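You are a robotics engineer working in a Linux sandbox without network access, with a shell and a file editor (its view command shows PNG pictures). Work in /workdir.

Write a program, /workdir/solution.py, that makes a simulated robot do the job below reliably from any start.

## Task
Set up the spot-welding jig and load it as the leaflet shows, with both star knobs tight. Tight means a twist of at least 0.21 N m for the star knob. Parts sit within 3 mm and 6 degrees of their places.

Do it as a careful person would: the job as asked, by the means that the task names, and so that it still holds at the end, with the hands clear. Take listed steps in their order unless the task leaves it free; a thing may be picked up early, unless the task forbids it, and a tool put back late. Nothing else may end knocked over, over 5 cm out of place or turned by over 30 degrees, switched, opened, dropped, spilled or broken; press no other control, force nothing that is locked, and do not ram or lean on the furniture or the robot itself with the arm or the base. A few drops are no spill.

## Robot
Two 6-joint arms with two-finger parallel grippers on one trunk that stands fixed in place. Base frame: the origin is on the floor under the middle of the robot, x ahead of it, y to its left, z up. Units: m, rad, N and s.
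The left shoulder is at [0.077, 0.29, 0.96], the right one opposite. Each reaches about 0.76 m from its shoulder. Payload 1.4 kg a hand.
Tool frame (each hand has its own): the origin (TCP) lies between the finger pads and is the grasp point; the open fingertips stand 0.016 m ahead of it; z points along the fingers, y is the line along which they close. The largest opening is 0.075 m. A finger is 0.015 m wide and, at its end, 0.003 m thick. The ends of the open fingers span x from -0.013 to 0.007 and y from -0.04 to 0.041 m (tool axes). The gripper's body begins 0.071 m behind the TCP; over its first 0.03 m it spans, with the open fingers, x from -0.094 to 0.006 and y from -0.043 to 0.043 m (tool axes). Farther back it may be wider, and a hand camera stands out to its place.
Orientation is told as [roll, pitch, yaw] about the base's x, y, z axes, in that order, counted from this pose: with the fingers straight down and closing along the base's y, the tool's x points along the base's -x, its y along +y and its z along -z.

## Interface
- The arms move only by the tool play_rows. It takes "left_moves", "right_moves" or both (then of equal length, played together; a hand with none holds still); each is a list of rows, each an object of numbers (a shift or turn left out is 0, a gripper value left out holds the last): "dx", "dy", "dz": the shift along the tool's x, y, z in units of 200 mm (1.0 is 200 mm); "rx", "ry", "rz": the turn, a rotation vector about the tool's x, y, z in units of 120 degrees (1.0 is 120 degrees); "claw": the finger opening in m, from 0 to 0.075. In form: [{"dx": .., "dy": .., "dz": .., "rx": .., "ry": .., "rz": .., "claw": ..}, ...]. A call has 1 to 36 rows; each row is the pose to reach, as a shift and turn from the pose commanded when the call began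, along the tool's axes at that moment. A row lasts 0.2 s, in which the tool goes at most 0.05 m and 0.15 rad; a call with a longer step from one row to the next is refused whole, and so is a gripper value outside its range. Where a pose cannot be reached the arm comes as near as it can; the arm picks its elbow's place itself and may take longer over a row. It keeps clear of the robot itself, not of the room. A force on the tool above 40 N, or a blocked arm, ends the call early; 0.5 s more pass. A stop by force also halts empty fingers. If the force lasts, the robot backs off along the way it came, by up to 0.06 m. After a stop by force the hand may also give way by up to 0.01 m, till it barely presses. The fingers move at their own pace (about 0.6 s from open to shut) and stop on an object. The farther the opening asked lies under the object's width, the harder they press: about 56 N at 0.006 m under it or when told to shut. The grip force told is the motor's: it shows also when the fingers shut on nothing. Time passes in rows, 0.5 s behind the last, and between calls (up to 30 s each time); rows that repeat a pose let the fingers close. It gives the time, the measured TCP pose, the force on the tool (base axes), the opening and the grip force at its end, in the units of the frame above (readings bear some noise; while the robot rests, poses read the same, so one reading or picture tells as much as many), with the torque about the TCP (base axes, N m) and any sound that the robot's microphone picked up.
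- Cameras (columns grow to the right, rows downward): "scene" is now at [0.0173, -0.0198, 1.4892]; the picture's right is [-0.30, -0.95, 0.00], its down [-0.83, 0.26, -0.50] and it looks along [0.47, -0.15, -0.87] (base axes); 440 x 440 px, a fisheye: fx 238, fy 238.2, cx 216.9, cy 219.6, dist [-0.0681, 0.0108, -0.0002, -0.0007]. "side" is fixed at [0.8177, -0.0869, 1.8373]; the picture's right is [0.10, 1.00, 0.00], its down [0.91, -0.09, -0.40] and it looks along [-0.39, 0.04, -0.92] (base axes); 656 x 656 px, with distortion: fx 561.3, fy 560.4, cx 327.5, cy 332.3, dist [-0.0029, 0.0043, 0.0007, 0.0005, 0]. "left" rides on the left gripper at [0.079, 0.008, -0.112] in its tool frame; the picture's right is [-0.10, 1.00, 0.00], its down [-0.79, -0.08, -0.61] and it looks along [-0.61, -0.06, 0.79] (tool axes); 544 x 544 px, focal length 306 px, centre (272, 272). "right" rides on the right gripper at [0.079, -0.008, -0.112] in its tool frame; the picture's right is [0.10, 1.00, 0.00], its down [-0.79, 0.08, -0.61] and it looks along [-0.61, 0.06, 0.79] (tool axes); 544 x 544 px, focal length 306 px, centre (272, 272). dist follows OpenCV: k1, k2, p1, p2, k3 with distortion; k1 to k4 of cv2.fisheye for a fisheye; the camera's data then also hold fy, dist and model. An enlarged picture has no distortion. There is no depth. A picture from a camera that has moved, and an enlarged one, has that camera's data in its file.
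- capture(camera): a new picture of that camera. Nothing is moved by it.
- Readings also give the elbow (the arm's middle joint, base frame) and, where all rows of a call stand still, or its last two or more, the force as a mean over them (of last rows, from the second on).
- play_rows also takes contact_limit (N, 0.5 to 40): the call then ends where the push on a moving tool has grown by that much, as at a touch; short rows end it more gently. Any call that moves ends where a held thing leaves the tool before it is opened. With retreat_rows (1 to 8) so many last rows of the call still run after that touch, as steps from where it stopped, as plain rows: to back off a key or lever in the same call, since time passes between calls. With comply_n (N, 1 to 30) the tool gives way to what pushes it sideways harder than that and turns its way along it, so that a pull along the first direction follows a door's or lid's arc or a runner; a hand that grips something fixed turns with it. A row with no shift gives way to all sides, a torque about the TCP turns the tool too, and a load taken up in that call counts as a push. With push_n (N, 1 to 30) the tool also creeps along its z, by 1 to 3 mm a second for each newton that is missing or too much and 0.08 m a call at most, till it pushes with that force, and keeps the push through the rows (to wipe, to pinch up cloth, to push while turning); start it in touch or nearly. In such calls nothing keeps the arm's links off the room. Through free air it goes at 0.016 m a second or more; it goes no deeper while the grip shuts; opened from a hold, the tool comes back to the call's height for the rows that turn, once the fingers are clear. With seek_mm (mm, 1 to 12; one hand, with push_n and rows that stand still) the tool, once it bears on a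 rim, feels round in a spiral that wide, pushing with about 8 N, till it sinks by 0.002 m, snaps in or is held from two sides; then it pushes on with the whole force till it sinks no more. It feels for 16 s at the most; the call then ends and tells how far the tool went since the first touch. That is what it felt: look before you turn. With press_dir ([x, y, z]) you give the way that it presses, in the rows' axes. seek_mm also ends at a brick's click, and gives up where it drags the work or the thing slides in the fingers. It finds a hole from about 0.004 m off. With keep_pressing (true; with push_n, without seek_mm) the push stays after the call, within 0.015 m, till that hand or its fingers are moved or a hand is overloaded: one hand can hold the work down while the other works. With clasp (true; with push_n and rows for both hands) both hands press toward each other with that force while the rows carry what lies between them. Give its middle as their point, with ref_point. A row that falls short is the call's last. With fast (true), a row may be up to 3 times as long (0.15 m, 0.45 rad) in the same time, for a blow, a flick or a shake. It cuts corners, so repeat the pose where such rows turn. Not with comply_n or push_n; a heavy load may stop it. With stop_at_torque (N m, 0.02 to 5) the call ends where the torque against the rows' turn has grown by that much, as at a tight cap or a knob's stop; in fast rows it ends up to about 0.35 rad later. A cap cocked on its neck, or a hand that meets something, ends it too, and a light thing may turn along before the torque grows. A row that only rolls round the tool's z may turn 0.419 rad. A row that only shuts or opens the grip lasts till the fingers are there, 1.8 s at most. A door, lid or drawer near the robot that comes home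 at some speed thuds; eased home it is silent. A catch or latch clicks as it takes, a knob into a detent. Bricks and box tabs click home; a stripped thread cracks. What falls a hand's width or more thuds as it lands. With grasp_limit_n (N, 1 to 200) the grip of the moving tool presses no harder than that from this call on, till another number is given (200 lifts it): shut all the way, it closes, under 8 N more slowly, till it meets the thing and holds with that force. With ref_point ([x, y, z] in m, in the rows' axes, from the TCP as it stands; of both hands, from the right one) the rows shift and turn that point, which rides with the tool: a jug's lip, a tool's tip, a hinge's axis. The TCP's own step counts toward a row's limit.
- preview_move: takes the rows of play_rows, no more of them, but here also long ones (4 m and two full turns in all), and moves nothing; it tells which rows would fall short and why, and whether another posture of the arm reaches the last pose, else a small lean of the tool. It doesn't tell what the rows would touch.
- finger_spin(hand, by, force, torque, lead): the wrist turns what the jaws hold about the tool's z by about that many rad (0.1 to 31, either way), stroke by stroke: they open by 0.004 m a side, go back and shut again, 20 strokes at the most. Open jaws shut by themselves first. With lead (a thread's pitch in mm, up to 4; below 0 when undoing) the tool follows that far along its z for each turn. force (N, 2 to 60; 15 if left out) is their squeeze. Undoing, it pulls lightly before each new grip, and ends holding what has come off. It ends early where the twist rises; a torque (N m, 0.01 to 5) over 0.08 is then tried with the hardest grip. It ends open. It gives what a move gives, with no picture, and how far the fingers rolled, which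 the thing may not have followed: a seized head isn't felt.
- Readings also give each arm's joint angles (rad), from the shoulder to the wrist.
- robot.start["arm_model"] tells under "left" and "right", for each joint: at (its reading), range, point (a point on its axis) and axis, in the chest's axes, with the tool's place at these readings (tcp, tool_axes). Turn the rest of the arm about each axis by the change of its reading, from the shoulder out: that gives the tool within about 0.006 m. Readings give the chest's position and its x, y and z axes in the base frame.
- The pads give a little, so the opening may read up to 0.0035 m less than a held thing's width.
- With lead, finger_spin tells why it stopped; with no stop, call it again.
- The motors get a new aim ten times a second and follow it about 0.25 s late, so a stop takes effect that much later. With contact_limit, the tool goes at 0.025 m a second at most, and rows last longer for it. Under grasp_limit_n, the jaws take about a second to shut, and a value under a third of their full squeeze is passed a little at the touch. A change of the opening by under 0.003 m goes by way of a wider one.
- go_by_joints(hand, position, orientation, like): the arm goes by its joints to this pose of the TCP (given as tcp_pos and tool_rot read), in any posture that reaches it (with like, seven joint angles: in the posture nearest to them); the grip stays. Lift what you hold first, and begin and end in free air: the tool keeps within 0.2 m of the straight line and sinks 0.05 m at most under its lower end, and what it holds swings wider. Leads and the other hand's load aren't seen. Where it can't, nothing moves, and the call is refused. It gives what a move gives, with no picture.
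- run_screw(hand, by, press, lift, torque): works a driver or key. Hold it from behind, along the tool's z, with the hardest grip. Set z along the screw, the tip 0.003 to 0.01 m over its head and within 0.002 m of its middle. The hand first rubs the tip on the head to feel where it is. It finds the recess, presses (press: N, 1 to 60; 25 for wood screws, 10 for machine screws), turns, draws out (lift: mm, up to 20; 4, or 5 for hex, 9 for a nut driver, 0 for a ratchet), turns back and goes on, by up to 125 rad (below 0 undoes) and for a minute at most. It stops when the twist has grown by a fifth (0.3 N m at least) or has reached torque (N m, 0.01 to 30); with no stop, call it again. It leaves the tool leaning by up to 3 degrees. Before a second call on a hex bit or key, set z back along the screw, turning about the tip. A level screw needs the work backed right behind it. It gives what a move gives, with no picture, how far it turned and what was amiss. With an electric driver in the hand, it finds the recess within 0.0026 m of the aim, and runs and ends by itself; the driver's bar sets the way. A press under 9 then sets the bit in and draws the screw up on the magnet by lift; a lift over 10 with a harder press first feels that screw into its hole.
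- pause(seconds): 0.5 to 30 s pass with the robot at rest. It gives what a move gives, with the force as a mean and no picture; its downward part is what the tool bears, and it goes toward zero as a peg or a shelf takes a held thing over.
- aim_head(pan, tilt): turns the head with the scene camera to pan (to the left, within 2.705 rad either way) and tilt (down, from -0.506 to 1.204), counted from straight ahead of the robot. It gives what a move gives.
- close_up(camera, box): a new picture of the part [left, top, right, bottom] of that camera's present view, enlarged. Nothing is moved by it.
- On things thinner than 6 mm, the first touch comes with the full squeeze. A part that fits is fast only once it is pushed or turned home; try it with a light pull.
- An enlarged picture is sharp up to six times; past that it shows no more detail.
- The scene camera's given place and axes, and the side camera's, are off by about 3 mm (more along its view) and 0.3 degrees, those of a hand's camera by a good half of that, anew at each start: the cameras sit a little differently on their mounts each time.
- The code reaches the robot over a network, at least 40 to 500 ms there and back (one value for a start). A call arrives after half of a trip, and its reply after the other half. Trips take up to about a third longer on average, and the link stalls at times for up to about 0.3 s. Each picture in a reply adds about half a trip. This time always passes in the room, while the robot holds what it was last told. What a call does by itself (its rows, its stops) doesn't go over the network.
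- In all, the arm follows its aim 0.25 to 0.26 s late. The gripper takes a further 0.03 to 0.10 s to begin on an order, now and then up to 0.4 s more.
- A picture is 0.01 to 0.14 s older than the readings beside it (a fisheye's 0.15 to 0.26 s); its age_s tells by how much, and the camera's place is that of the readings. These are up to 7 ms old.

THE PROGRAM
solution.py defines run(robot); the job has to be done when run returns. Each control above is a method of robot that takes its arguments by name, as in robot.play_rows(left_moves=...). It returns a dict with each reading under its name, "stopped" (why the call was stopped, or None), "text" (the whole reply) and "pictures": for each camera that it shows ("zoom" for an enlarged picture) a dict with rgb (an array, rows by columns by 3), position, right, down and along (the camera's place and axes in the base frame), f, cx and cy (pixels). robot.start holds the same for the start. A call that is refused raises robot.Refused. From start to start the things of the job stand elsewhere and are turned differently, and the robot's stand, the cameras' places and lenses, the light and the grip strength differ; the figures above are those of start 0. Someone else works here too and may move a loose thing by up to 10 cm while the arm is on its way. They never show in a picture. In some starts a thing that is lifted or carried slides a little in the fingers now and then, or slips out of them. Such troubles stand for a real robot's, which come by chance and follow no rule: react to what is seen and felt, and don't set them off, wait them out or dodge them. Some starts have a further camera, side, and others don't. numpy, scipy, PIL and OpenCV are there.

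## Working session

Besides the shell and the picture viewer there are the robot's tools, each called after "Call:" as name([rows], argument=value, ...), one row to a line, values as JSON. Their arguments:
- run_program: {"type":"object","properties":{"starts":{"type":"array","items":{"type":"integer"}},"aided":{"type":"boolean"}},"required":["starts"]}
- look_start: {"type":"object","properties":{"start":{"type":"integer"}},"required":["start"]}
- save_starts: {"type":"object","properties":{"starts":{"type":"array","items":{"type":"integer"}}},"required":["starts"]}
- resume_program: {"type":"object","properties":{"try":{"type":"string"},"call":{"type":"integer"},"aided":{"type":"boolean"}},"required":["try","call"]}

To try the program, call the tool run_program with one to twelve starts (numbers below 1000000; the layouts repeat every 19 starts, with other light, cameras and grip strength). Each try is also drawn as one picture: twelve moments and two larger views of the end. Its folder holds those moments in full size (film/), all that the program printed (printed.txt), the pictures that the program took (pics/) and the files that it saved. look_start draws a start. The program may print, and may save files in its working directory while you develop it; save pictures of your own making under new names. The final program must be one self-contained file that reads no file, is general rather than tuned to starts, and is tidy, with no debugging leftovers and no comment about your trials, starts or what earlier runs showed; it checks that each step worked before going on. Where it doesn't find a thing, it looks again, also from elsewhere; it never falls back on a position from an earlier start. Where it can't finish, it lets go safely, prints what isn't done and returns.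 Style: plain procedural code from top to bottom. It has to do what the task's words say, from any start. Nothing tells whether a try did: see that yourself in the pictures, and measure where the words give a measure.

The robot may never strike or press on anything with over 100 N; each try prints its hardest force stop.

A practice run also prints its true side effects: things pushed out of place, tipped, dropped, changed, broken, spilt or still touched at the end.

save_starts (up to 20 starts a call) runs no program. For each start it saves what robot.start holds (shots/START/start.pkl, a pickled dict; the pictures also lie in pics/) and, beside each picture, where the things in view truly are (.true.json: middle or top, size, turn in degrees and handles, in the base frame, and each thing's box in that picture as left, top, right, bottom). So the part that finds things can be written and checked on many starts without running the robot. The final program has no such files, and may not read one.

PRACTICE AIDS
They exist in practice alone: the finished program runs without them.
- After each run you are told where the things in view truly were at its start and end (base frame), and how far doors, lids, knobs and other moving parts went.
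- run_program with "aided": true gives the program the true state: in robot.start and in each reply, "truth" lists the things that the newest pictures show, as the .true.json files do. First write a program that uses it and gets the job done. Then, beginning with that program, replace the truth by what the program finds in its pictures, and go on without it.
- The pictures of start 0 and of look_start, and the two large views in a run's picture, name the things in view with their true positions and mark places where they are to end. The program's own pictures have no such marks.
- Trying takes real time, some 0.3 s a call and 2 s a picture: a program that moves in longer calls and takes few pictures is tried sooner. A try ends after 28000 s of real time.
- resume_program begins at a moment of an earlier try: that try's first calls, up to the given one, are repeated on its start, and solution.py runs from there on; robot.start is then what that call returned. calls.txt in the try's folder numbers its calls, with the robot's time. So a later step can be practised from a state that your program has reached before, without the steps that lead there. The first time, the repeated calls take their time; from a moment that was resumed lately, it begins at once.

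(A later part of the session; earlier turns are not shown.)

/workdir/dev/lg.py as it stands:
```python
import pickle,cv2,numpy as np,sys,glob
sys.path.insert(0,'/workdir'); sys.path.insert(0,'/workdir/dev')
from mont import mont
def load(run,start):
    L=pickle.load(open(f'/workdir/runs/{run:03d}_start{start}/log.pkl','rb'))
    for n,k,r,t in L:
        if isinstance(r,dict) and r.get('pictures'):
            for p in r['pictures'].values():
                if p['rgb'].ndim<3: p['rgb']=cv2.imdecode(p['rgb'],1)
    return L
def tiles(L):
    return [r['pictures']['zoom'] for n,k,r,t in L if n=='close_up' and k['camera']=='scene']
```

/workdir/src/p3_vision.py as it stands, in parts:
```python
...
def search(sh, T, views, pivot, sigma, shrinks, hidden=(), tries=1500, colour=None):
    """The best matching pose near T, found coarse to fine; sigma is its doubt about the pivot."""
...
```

View /workdir/start0/pics/000_side.png

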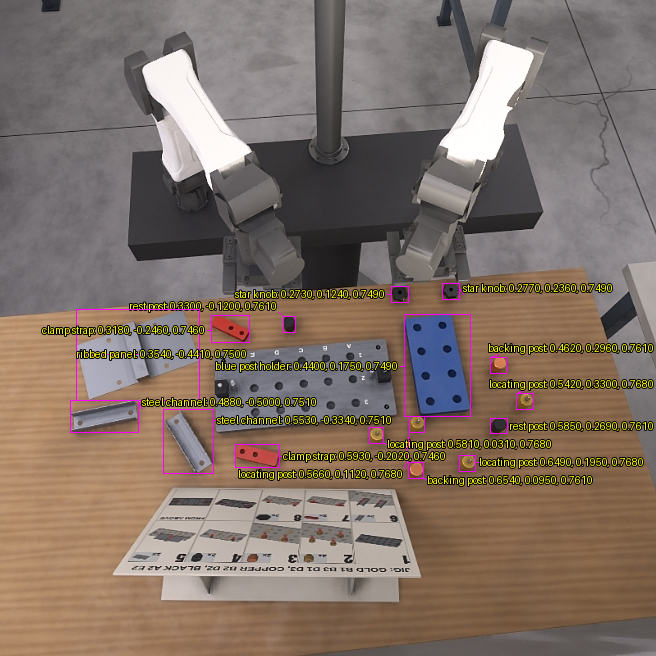

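```bash
cd /workdir && grep -n "" runs/015_start25/log.txt | grep -A45 "HOP panel" | cut -c1-200 | head -70; cat dev/tt.py
```

```text
122: 217   501 HOP panel left [ 0.37 -0.18  0.76] yaw1 p40 s0 -> left [0.48 0.15 0.81] yaw0 p40 s0 final True cost 5.7 w 26 real 556
123: 220   517  look panel [ 0.7 -0.9  2.2 -0.2 -0.1  0. ] share 0.98 n 322 slack 0.09
124: 222   523  settle [-0.1 -0.8  1.1 -0.2  0.2  0. ] sag [-0. -0.  4. -3.  2. -1.]
125: 223   525  fingers 0 -> 25.9 59.8
126: 225   527  inhand [ 1.8  0.5  0.7 -0.3 -0.2 -0.1] share 0.95 n 250
127: 228   537  settle [-36.5 -11.9  -9.2  -0.2   8.   -7.5] sag [ 23.  24. -11. -40.  40.  40.]
128: 229   537  inhand [ 2.6 -1.   0.1  1.4  4.7  2.1] share 0.98 n 271
129: 229   537  jig left [ 2.4  4.6 -1.1  0.2 -0.3  0.8] share 0.91 n 502
130: 231   542  settle [-35.2 -13.8 -10.5  -0.1   9.   -9.1] sag [ 40.  40. -10. -40.  40.  40.]
131: 232   542  inhand [ 2.6 -1.8 -0.4  3.1  4.   1.5] share 0.98 n 272
132: 232   542  jig left [ 2.7  5.8 -1.8  0.3 -0.2  1. ] share 0.92 n 538
133: 234   547  settle [-34.  -14.4 -11.   -0.    9.5 -10.1] sag [ 40.  40.  -9. -40.  40.  40.]
134: 235   547  inhand [ 2.2 -1.7 -1.5  3.1  3.2  1.1] share 0.96 n 278
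135: 235   547  jig left [ 2.4  5.9 -2.1  0.3 -0.5  1.1] share 0.89 n 659
136: 237   552  settle [-33.6 -14.3 -10.6   1.8   9.7 -10.4] sag [ 40.  40. -10. -40.  40.  40.]
137: 238   552  inhand [ 1.9 -1.6 -1.   3.   3.1 -1.1] share 0.94 n 272
138: 238   552  jig left [ 2.5  6.4 -2.2  0.2 -0.6  1.2] share 0.90 n 748
139: 240   557  settle [-33.2 -14.7 -10.6   2.5  10.   -9.8] sag [ 40.  40. -12. -40.  40.  40.]
140: 241   557  inhand [ 9.1 -0.1  2.1  2.8  9.1  0.5] share 0.75 n 235
141: 241   557  jig left [ 2.6  6.9 -2.3  0.1 -0.5  1.2] share 0.71 n 1216
142: 243   561  fingers 39 -> 39.4 0.0
143: 244   563 RESULT False
144: 250   573 survey lack ['panel'] 
145: 254   573 survey lack ['panel'] 
146: 258   573 survey lack ['panel'] 
147: 262   573 survey lack ['panel'] 
148: 262   573 END real 668
import sys,time; sys.path.insert(0,'/workdir/dev')
from lg import *
import sol
from sol import *
np.set_printoptions(precision=2,suppress=True,linewidth=170)
S12=[1,2,4,6,7,10,11,14,17,18,9,5]
def pano(L):
    T=tiles(L); return {**T[0],**stitched([T[i] for i in (1,2,5,6,0,3,4,7)])}
def draw(view,items,scale=2,img=None,hidden=(),col=(0,255,0)):
    if img is None: img=cv2.resize(view.rgb[:,:,::-1].astype(np.uint8),None,fx=scale,fy=scale,interpolation=cv2.INTER_CUBIC)
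    for sh,T in items:
        e=outline(sh,T,view,hidden)
        if len(e):
            for p in (project(view,apply(T,e[:,:3]))+.5)*scale-.5: cv2.circle(img,(int(p[0]*16),int(p[1]*16)),8,col,-1,cv2.LINE_AA,4)
    return img
KIND={'locating post':'gold','rest post':'black','backing post':'copper','ribbed panel':'panel','steel channel':'channel','clamp strap':'strap','star knob':'knob','blue post holder':'holder'}
def truth_pose(t,table):
    k=KIND[t['name']]; c=np.array(t['centre']); yaw=t['yaw']*DEG+{'panel':90,'channel':0,'holder':90,'knob':30}.get(k,0)*DEG
    if k=='channel': yaw+=0 if t['size'][0]>t['size'][1] else 90*DEG
    return k,frame((c[0],c[1],table))@turn(Z,yaw),abs(t.get('tilt',0))>20
```

```bash
cd /workdir && grep -h "STOP" runs/0*/log.txt | sed -e 's/^ *[0-9]* *[0-9]* *//' | sed -e 's/[0-9.]\+/N/g' | sort | uniq -c | sort -rn | head -20; grep -l "left the\|slipped\|has left" runs/0*/log.txt; grep -B6 -A6 "left the\|has left" runs/0*/log.txt | cut -c1-210 | head -60
```

```text
     23 STOP play_rows stopped in row N (left hand): the torque grew by the amount asked; the commanded pose is now the measured one
      6 STOP play_rows stopped in row N (left hand): it sank and bears again, or is held from two sides; the commanded pose is now the measured one
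      4 STOP play_rows stopped in row N (left hand): the force on the tool passed its limit at N N (the readings are from after the stop); the commanded pose is now the measured one
      2 STOP play_rows stopped in row N (right hand): the held thing left the tool; the commanded pose is now the measured one
      1 STOP play_rows stopped in row N (left hand): the held thing left the tool; the commanded pose is now the measured one
runs/009_start3/log.txt
runs/010_start0/log.txt
runs/010_start13/log.txt
runs/009_start3/log.txt-  86   172 survey lack ['strap'] cop:0.80
runs/009_start3/log.txt-  86   172 HOP gold left [0.61 0.29 0.77] yaw0 p27 s0 -> left [ 0.51 -0.05  0.77] yaw-45 p27 s0 goal 0 cost 2.9 w 25 real 220
runs/009_start3/log.txt-  88   180  look gold [ 2.7 -0.5 -0.3 -0.   0.2  0. ] share 0.95 n 124
runs/009_start3/log.txt-  90   186  settle [ 1.4  0.2  2.7 -0.2 -0.5 -0. ] sag [-1.  3. -2.  3.  2.  0.]
runs/009_start3/log.txt-  91   188  fingers 0 -> 23.9 58.5
runs/009_start3/log.txt-  93   190  inhand [ 2.5 -0.7  1.2 -0.2  0.9  0.1] share 0.98 n 94 gap 23.9
runs/009_start3/log.txt:  94   194  STOP play_rows stopped in row 16 (left hand): the held thing left the tool; the commanded pose is now the measured one
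runs/009_start3/log.txt-  96   201  settle [ 2.2  0.5  2.2  0.1 -0.3 -0. ] sag [-4.  1.  4.  1. -4.  3.]
runs/009_start3/log.txt-  97   201  inhand None share 0.27 n 41 gap 0.0
runs/009_start3/log.txt-  99   204  fingers 38 -> 37.8 0.0
runs/009_start3/log.txt- 100   206 RESULT False
runs/009_start3/log.txt- 105   213 survey lack ['strap'] cop:0.80
runs/009_start3/log.txt- 109   213 survey lack ['strap'] cop:0.79 gol_0.90
--
runs/010_start0/log.txt- 403   868  home False [ 0.8  0.7  3.7  0.  -0.1  0. ] F [-0.5, 0.0, 4.4]
runs/010_start0/log.txt- 404   870  settle [-1.9  0.2 -2.8  0.   0.4  0. ] sag [-1.  2. -8.  5. -3. -1.]
runs/010_start0/log.txt- 405   870  inhand [-0.2  0.1  0.2 -0.1 -0.2 -0. ] share 0.79 n 154 gap 32.4
runs/010_start0/log.txt- 405   870  jig right [ 0.8  0.3  0.4 -0.1  0.3  0.1] share 0.89 n 218
runs/010_start0/log.txt- 408   877   settle [ 0.9 -0.1  1.9 -0.  -0.1 -0.2] sag [-1.  3. -2.  2.  1.  0.]
runs/010_start0/log.txt- 409   879  home True [-1.4 -0.6  0.9 -0.2  0.4 -0.1] F [0.5, 0.1, 4.0]
runs/010_start0/log.txt: 410   882  STOP play_rows stopped in row 14 (right hand): the held thing left the tool; the commanded pose is now the measured one
runs/010_start0/log.txt- 410   882 Traceback (most recent call last):
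runs/010_start0/log.txt-  File "solution.py", line 1420, in run
runs/010_start0/log.txt-    try: _run(robot)
runs/010_start0/log.txt-         ~~~~^^^^^^^
runs/010_start0/log.txt-  File "solution.py", line 1347, in run
runs/010_start0/log.txt-    if not do_step(kind, slots, depth):
--
runs/010_start13/log.txt- 248   523 RESULT True
runs/010_start13/log.txt- 253   528 survey lack [] 
runs/010_start13/log.txt- 253   528 HOP channel right [ 0.61 -0.22  0.77] yaw76 p34 s0 -> right [0.41 0.15 0.81] yaw0 p34 s0 goal 0 cost 5.5 w 35 real 564
runs/010_start13/log.txt- 256   566  look channel [ 1.1  1.3  0.5  0.2  0.2 -0.3] share 0.97 n 176
runs/010_start13/log.txt- 258   572  fingers 0 -> 34.6 58.7
runs/010_start13/log.txt- 260   574  inhand [18.7  0.8 26.3 -0.1 -0.4 -1.1] share 0.95 n 122 gap 0.0
runs/010_start13/log.txt: 261   576  STOP play_rows stopped in row 1 (right hand): the held thing left the tool; the commanded pose is now the measured one
runs/010_start13/log.txt- 263   578  fingers 48 -> 47.9 0.0
runs/010_start13/log.txt- 264   580 RESULT False
runs/010_start13/log.txt- 270   590 survey lack [] 
runs/010_start13/log.txt- 270   590 HOP channel right [ 0.6  -0.23  0.77] yaw76 p34 s0 -> right [0.41 0.15 0.81] yaw0 p34 s0 goal 0 cost 5.4 w 35 real 627
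runs/010_start13/log.txt- 273   627  look channel [ 1.   0.2  1.4 -0.  -0.  -0.4] share 0.98 n 176
runs/010_start13/log.txt- 275   633  settle [-0.2  0.7  0.2 -0.  -0.   0.1] sag [-1.  0. -0. -0.  0. -0.]
```

```bash
cd /workdir && python3 - <<'E'
import re,glob,numpy as np
M=[];S={}
for f in glob.glob('runs/015*/log.txt'):
    kind=None
    for l in open(f):
        m=re.search(r'HOP (\w+)',l)
        if m: kind=m.group(1)
        m=re.search(r'settle \[(.*?)\] sag \[(.*?)\]',l)
        if m:
            a=np.array(m.group(1).split(),float); s=np.array(m.group(2).split(),float); M.append((np.hypot(*a[:2]),a[2],kind,f[5:17])); S.setdefault(kind,[]).append(s)
M.sort(reverse=True); print(len(M),[(round(a,1),b,c,d) for a,b,c,d in M[:16]])
for k in S: print(k,np.mean(S[k],0).round(),np.std(S[k],0).round())
E
grep -h "stroke" runs/015_start22/log.txt | cut -c1-190 | head -24
```

```text
247 [(np.float64(38.4), np.float64(-9.2), 'panel', '015_start25/'), (np.float64(37.8), np.float64(-10.5), 'panel', '015_start25/'), (np.float64(36.9), np.float64(-11.0), 'panel', '015_start25/'), (np.float64(36.5), np.float64(-10.6), 'panel', '015_start25/'), (np.float64(36.3), np.float64(-10.6), 'panel', '015_start25/'), (np.float64(8.2), np.float64(-8.4), 'panel', '015_start24/'), (np.float64(7.5), np.float64(-9.3), 'panel', '015_start27/'), (np.float64(7.0), np.float64(-6.8), 'panel', '015_start26/'), (np.float64(6.1), np.float64(-10.3), 'panel', '015_start22/'), (np.float64(4.2), np.float64(-4.0), 'gold', '015_start27/'), (np.float64(3.7), np.float64(-4.7), 'gold', '015_start26/'), (np.float64(3.6), np.float64(-4.5), 'strap', '015_start24/'), (np.float64(3.5), np.float64(-3.3), 'gold', '015_start25/'), (np.float64(3.4), np.float64(-5.4), 'channel', '015_start27/'), (np.float64(3.3), np.float64(-2.7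), 'black', '015_start24/'), (np.float64(3.2), np.float64(-3.4), 'black', '015_start27/')]
gold [-1. -3. -3. -2.  0.  0.] [1. 3. 3. 6. 4. 1.]
copper [-1. -3. -3. -1.  0.  1.] [1. 3. 3. 6. 4. 1.]
black [-1. -3. -3. -4.  2.  1.] [1. 3. 4. 6. 4. 1.]
panel [  9.   1.  -9. -14.   5.  11.] [17. 22.  6. 21. 22. 17.]
channel [-2. -2. -6.  0. -3.  1.] [2. 4. 7. 5. 5. 2.]
strap [-1. -5. -4. -0. -1.  0.] [2. 4. 3. 5. 7. 2.]
knob [-0.  0. -1.  0.  0.  0.] [1. 2. 3. 2. 1. 1.]
 399   952  stroke True [ 2.   0.6  3.   0.2 -0.1  0.3] z 71.4 [([0.46, 0.136, 0.816], -22.0)] F [4.2, -1.9, 2.1] M [0.12, 0.21, 0.07] gap 32.5
 403   967  stroke True [ 3.   3.7 -2.1  1.  -0.3  0.9] z 65.7 [([0.46, 0.136, 0.815], 159.0)] F [1.5, -1.6, 0.3] M [-0.1, -0.72, 0.09] gap 32.8
 407   982  stroke True [ 2.7  3.6 -2.5  0.9 -0.3  1.4] z 64.7 [([0.46, 0.136, 0.814], -19.0)] F [7.3, -2.8, -0.2] M [0.05, 0.01, 0.05] gap 32.5
 411   997  stroke True [ 2.4  1.8 -2.5  0.9 -0.3  0.7] z 64.0 [([0.46, 0.136, 0.814], 161.0)] F [7.0, -3.1, 0.1] M [0.38, 0.4, 0.1] gap 32.4
 415  1012  stroke True [ 2.5  2.3 -2.8  0.8 -0.2  0.9] z 63.1 [([0.46, 0.136, 0.813], -19.0)] F [4.3, -1.6, -0.3] M [0.01, -0.08, 0.07] gap 32.7
 419  1028  stroke True [ 2.6  2.8 -2.7  0.9 -0.1  1. ] z 62.6 [([0.46, 0.136, 0.812], 162.0)] F [-0.9, -0.1, -0.2] M [-0.3, -0.71, 0.04] gap 32.8
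 423  1043  stroke True [ 1.9  2.  -3.7  0.8  0.   1.2] z 61.0 [([0.46, 0.136, 0.812], -18.0)] F [5.5, -2.3, 0.0] M [-0.15, -0.3, 0.08] gap 33.0
 427  1058  stroke True [ 2.4  2.4 -3.1  0.7 -0.3  0.7] z 60.9 [([0.46, 0.136, 0.811], 162.0)] F [1.2, -1.3, -0.1] M [0.03, -0.05, 0.05] gap 32.8
 431  1073  stroke True [ 2.6  3.2 -3.1  0.9 -0.2  1.3] z 60.3 [([0.46, 0.136, 0.811], -16.0)] F [0.7, -0.5, 0.2] M [-0.37, -0.73, 0.02] gap 33.0
 435  1089  stroke True [ 2.6  2.1 -2.9  0.6 -0.2  0.9] z 59.9 [([0.46, 0.136, 0.81], 164.0)] F [5.9, -3.2, 0.6] M [0.13, 0.28, 0.07] gap 33.3
 439  1104  stroke True [ 2.6  2.6 -3.4  0.7 -0.3  0.6] z 58.8 [([0.46, 0.136, 0.809], -16.0)] F [5.0, -3.4, -0.3] M [0.27, 0.15, 0.1] gap 33.2
 443  1119  stroke True [ 2.8  3.1 -2.7  0.9 -0.2  1.1] z 58.8 [([0.46, 0.136, 0.809], 165.0)] F [6.2, -2.8, 0.1] M [0.18, 0.09, 0.1] gap 33.0
 447  1133  stroke False [ -6.6   3.3  -4.5  -0.5   0.6 103.8] z 57.6 [([0.46, 0.136, 0.808], 88.0)] F [-0.8, 0.9, -0.1] M [-0.17, -0.05, -0.03] gap 33.2
 452  1140  stroke False [ -6.   -2.5  -3.6  -1.8   1.  160.9] z 58.2 [([0.46, 0.136, 0.808], 86.0)] F [2.3, -0.1, 1.0] M [-0.21, -0.26, -0.06] gap 33.3
 476  1192  stroke True [ 0.6  1.2  2.2 -0.  -0.   0.8] z 71.0 [([0.46, -0.136, 0.816], 121.0)] F [-4.8, 4.5, 0.2] M [-0.14, -0.02, 0.06] gap 32.2
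 480  1200  stroke True [ 0.2 -0.   1.7 -0.4  0.3  1.3] z 70.3 [([0.46, -0.136, 0.816], 62.0)] F [-5.3, 2.9, 0.5] M [-0.1, 0.18, 0.06] gap 32.4
 484  1208  stroke True [ 0.1 -0.2  1.6 -0.3  0.3  1. ] z 70.0 [([0.46, -0.136, 0.815], 3.0)] F [-5.0, 4.2, -0.2] M [-0.12, 0.31, 0.12] gap 32.4
 488  1216  stroke True [ 0.4 -0.1  1.9 -0.3  0.3  1. ] z 70.0 [([0.46, -0.136, 0.815], -56.0)] F [-5.5, 4.2, -1.0] M [-0.13, 0.2, 0.07] gap 32.7
 492  1224  stroke True [ 0.7  0.5  1.1 -0.3  0.2  1.4] z 69.0 [([0.46, -0.136, 0.815], -115.0)] F [-7.6, 5.0, -0.6] M [-0.22, 0.11, 0.11] gap 32.7
 496  1232  stroke True [ 0.5 -0.2  1.9 -0.4  0.4  0.9] z 69.6 [([0.46, -0.136, 0.815], -174.0)] F [-5.2, 5.0, 0.3] M [-0.13, 0.14, 0.04] gap 32.9
 500  1241  stroke True [ 0.   0.3 -0.4 -0.   0.4  1.2] z 67.1 [([0.46, -0.136, 0.815], 127.0)] F [-6.6, 5.9, 0.3] M [-0.2, 0.27, 0.12] gap 32.7
 504  1248  stroke True [ 0.4  1.1 -0.  -0.   0.2  1.4] z 67.3 [([0.46, -0.136, 0.814], 68.0)] F [-4.5, 3.1, -0.2] M [0.0, 0.31, 0.12] gap 33.0
 508  1256  stroke True [ 0.4  0.5  1.2 -0.1  0.4  1.2] z 68.3 [([0.46, -0.136, 0.814], 9.0)] F [-6.1, 3.2, -0.3] M [-0.06, 0.17, 0.08] gap 33.3
 512  1264  stroke True [ 1.3  1.3 -0.3  0.2  0.2  0.7] z 66.6 [([0.46, -0.136, 0.814], -51.0)] F [-7.1, 5.5, -0.2] M [-0.21, -0.02, 0.16] gap 32.9
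```

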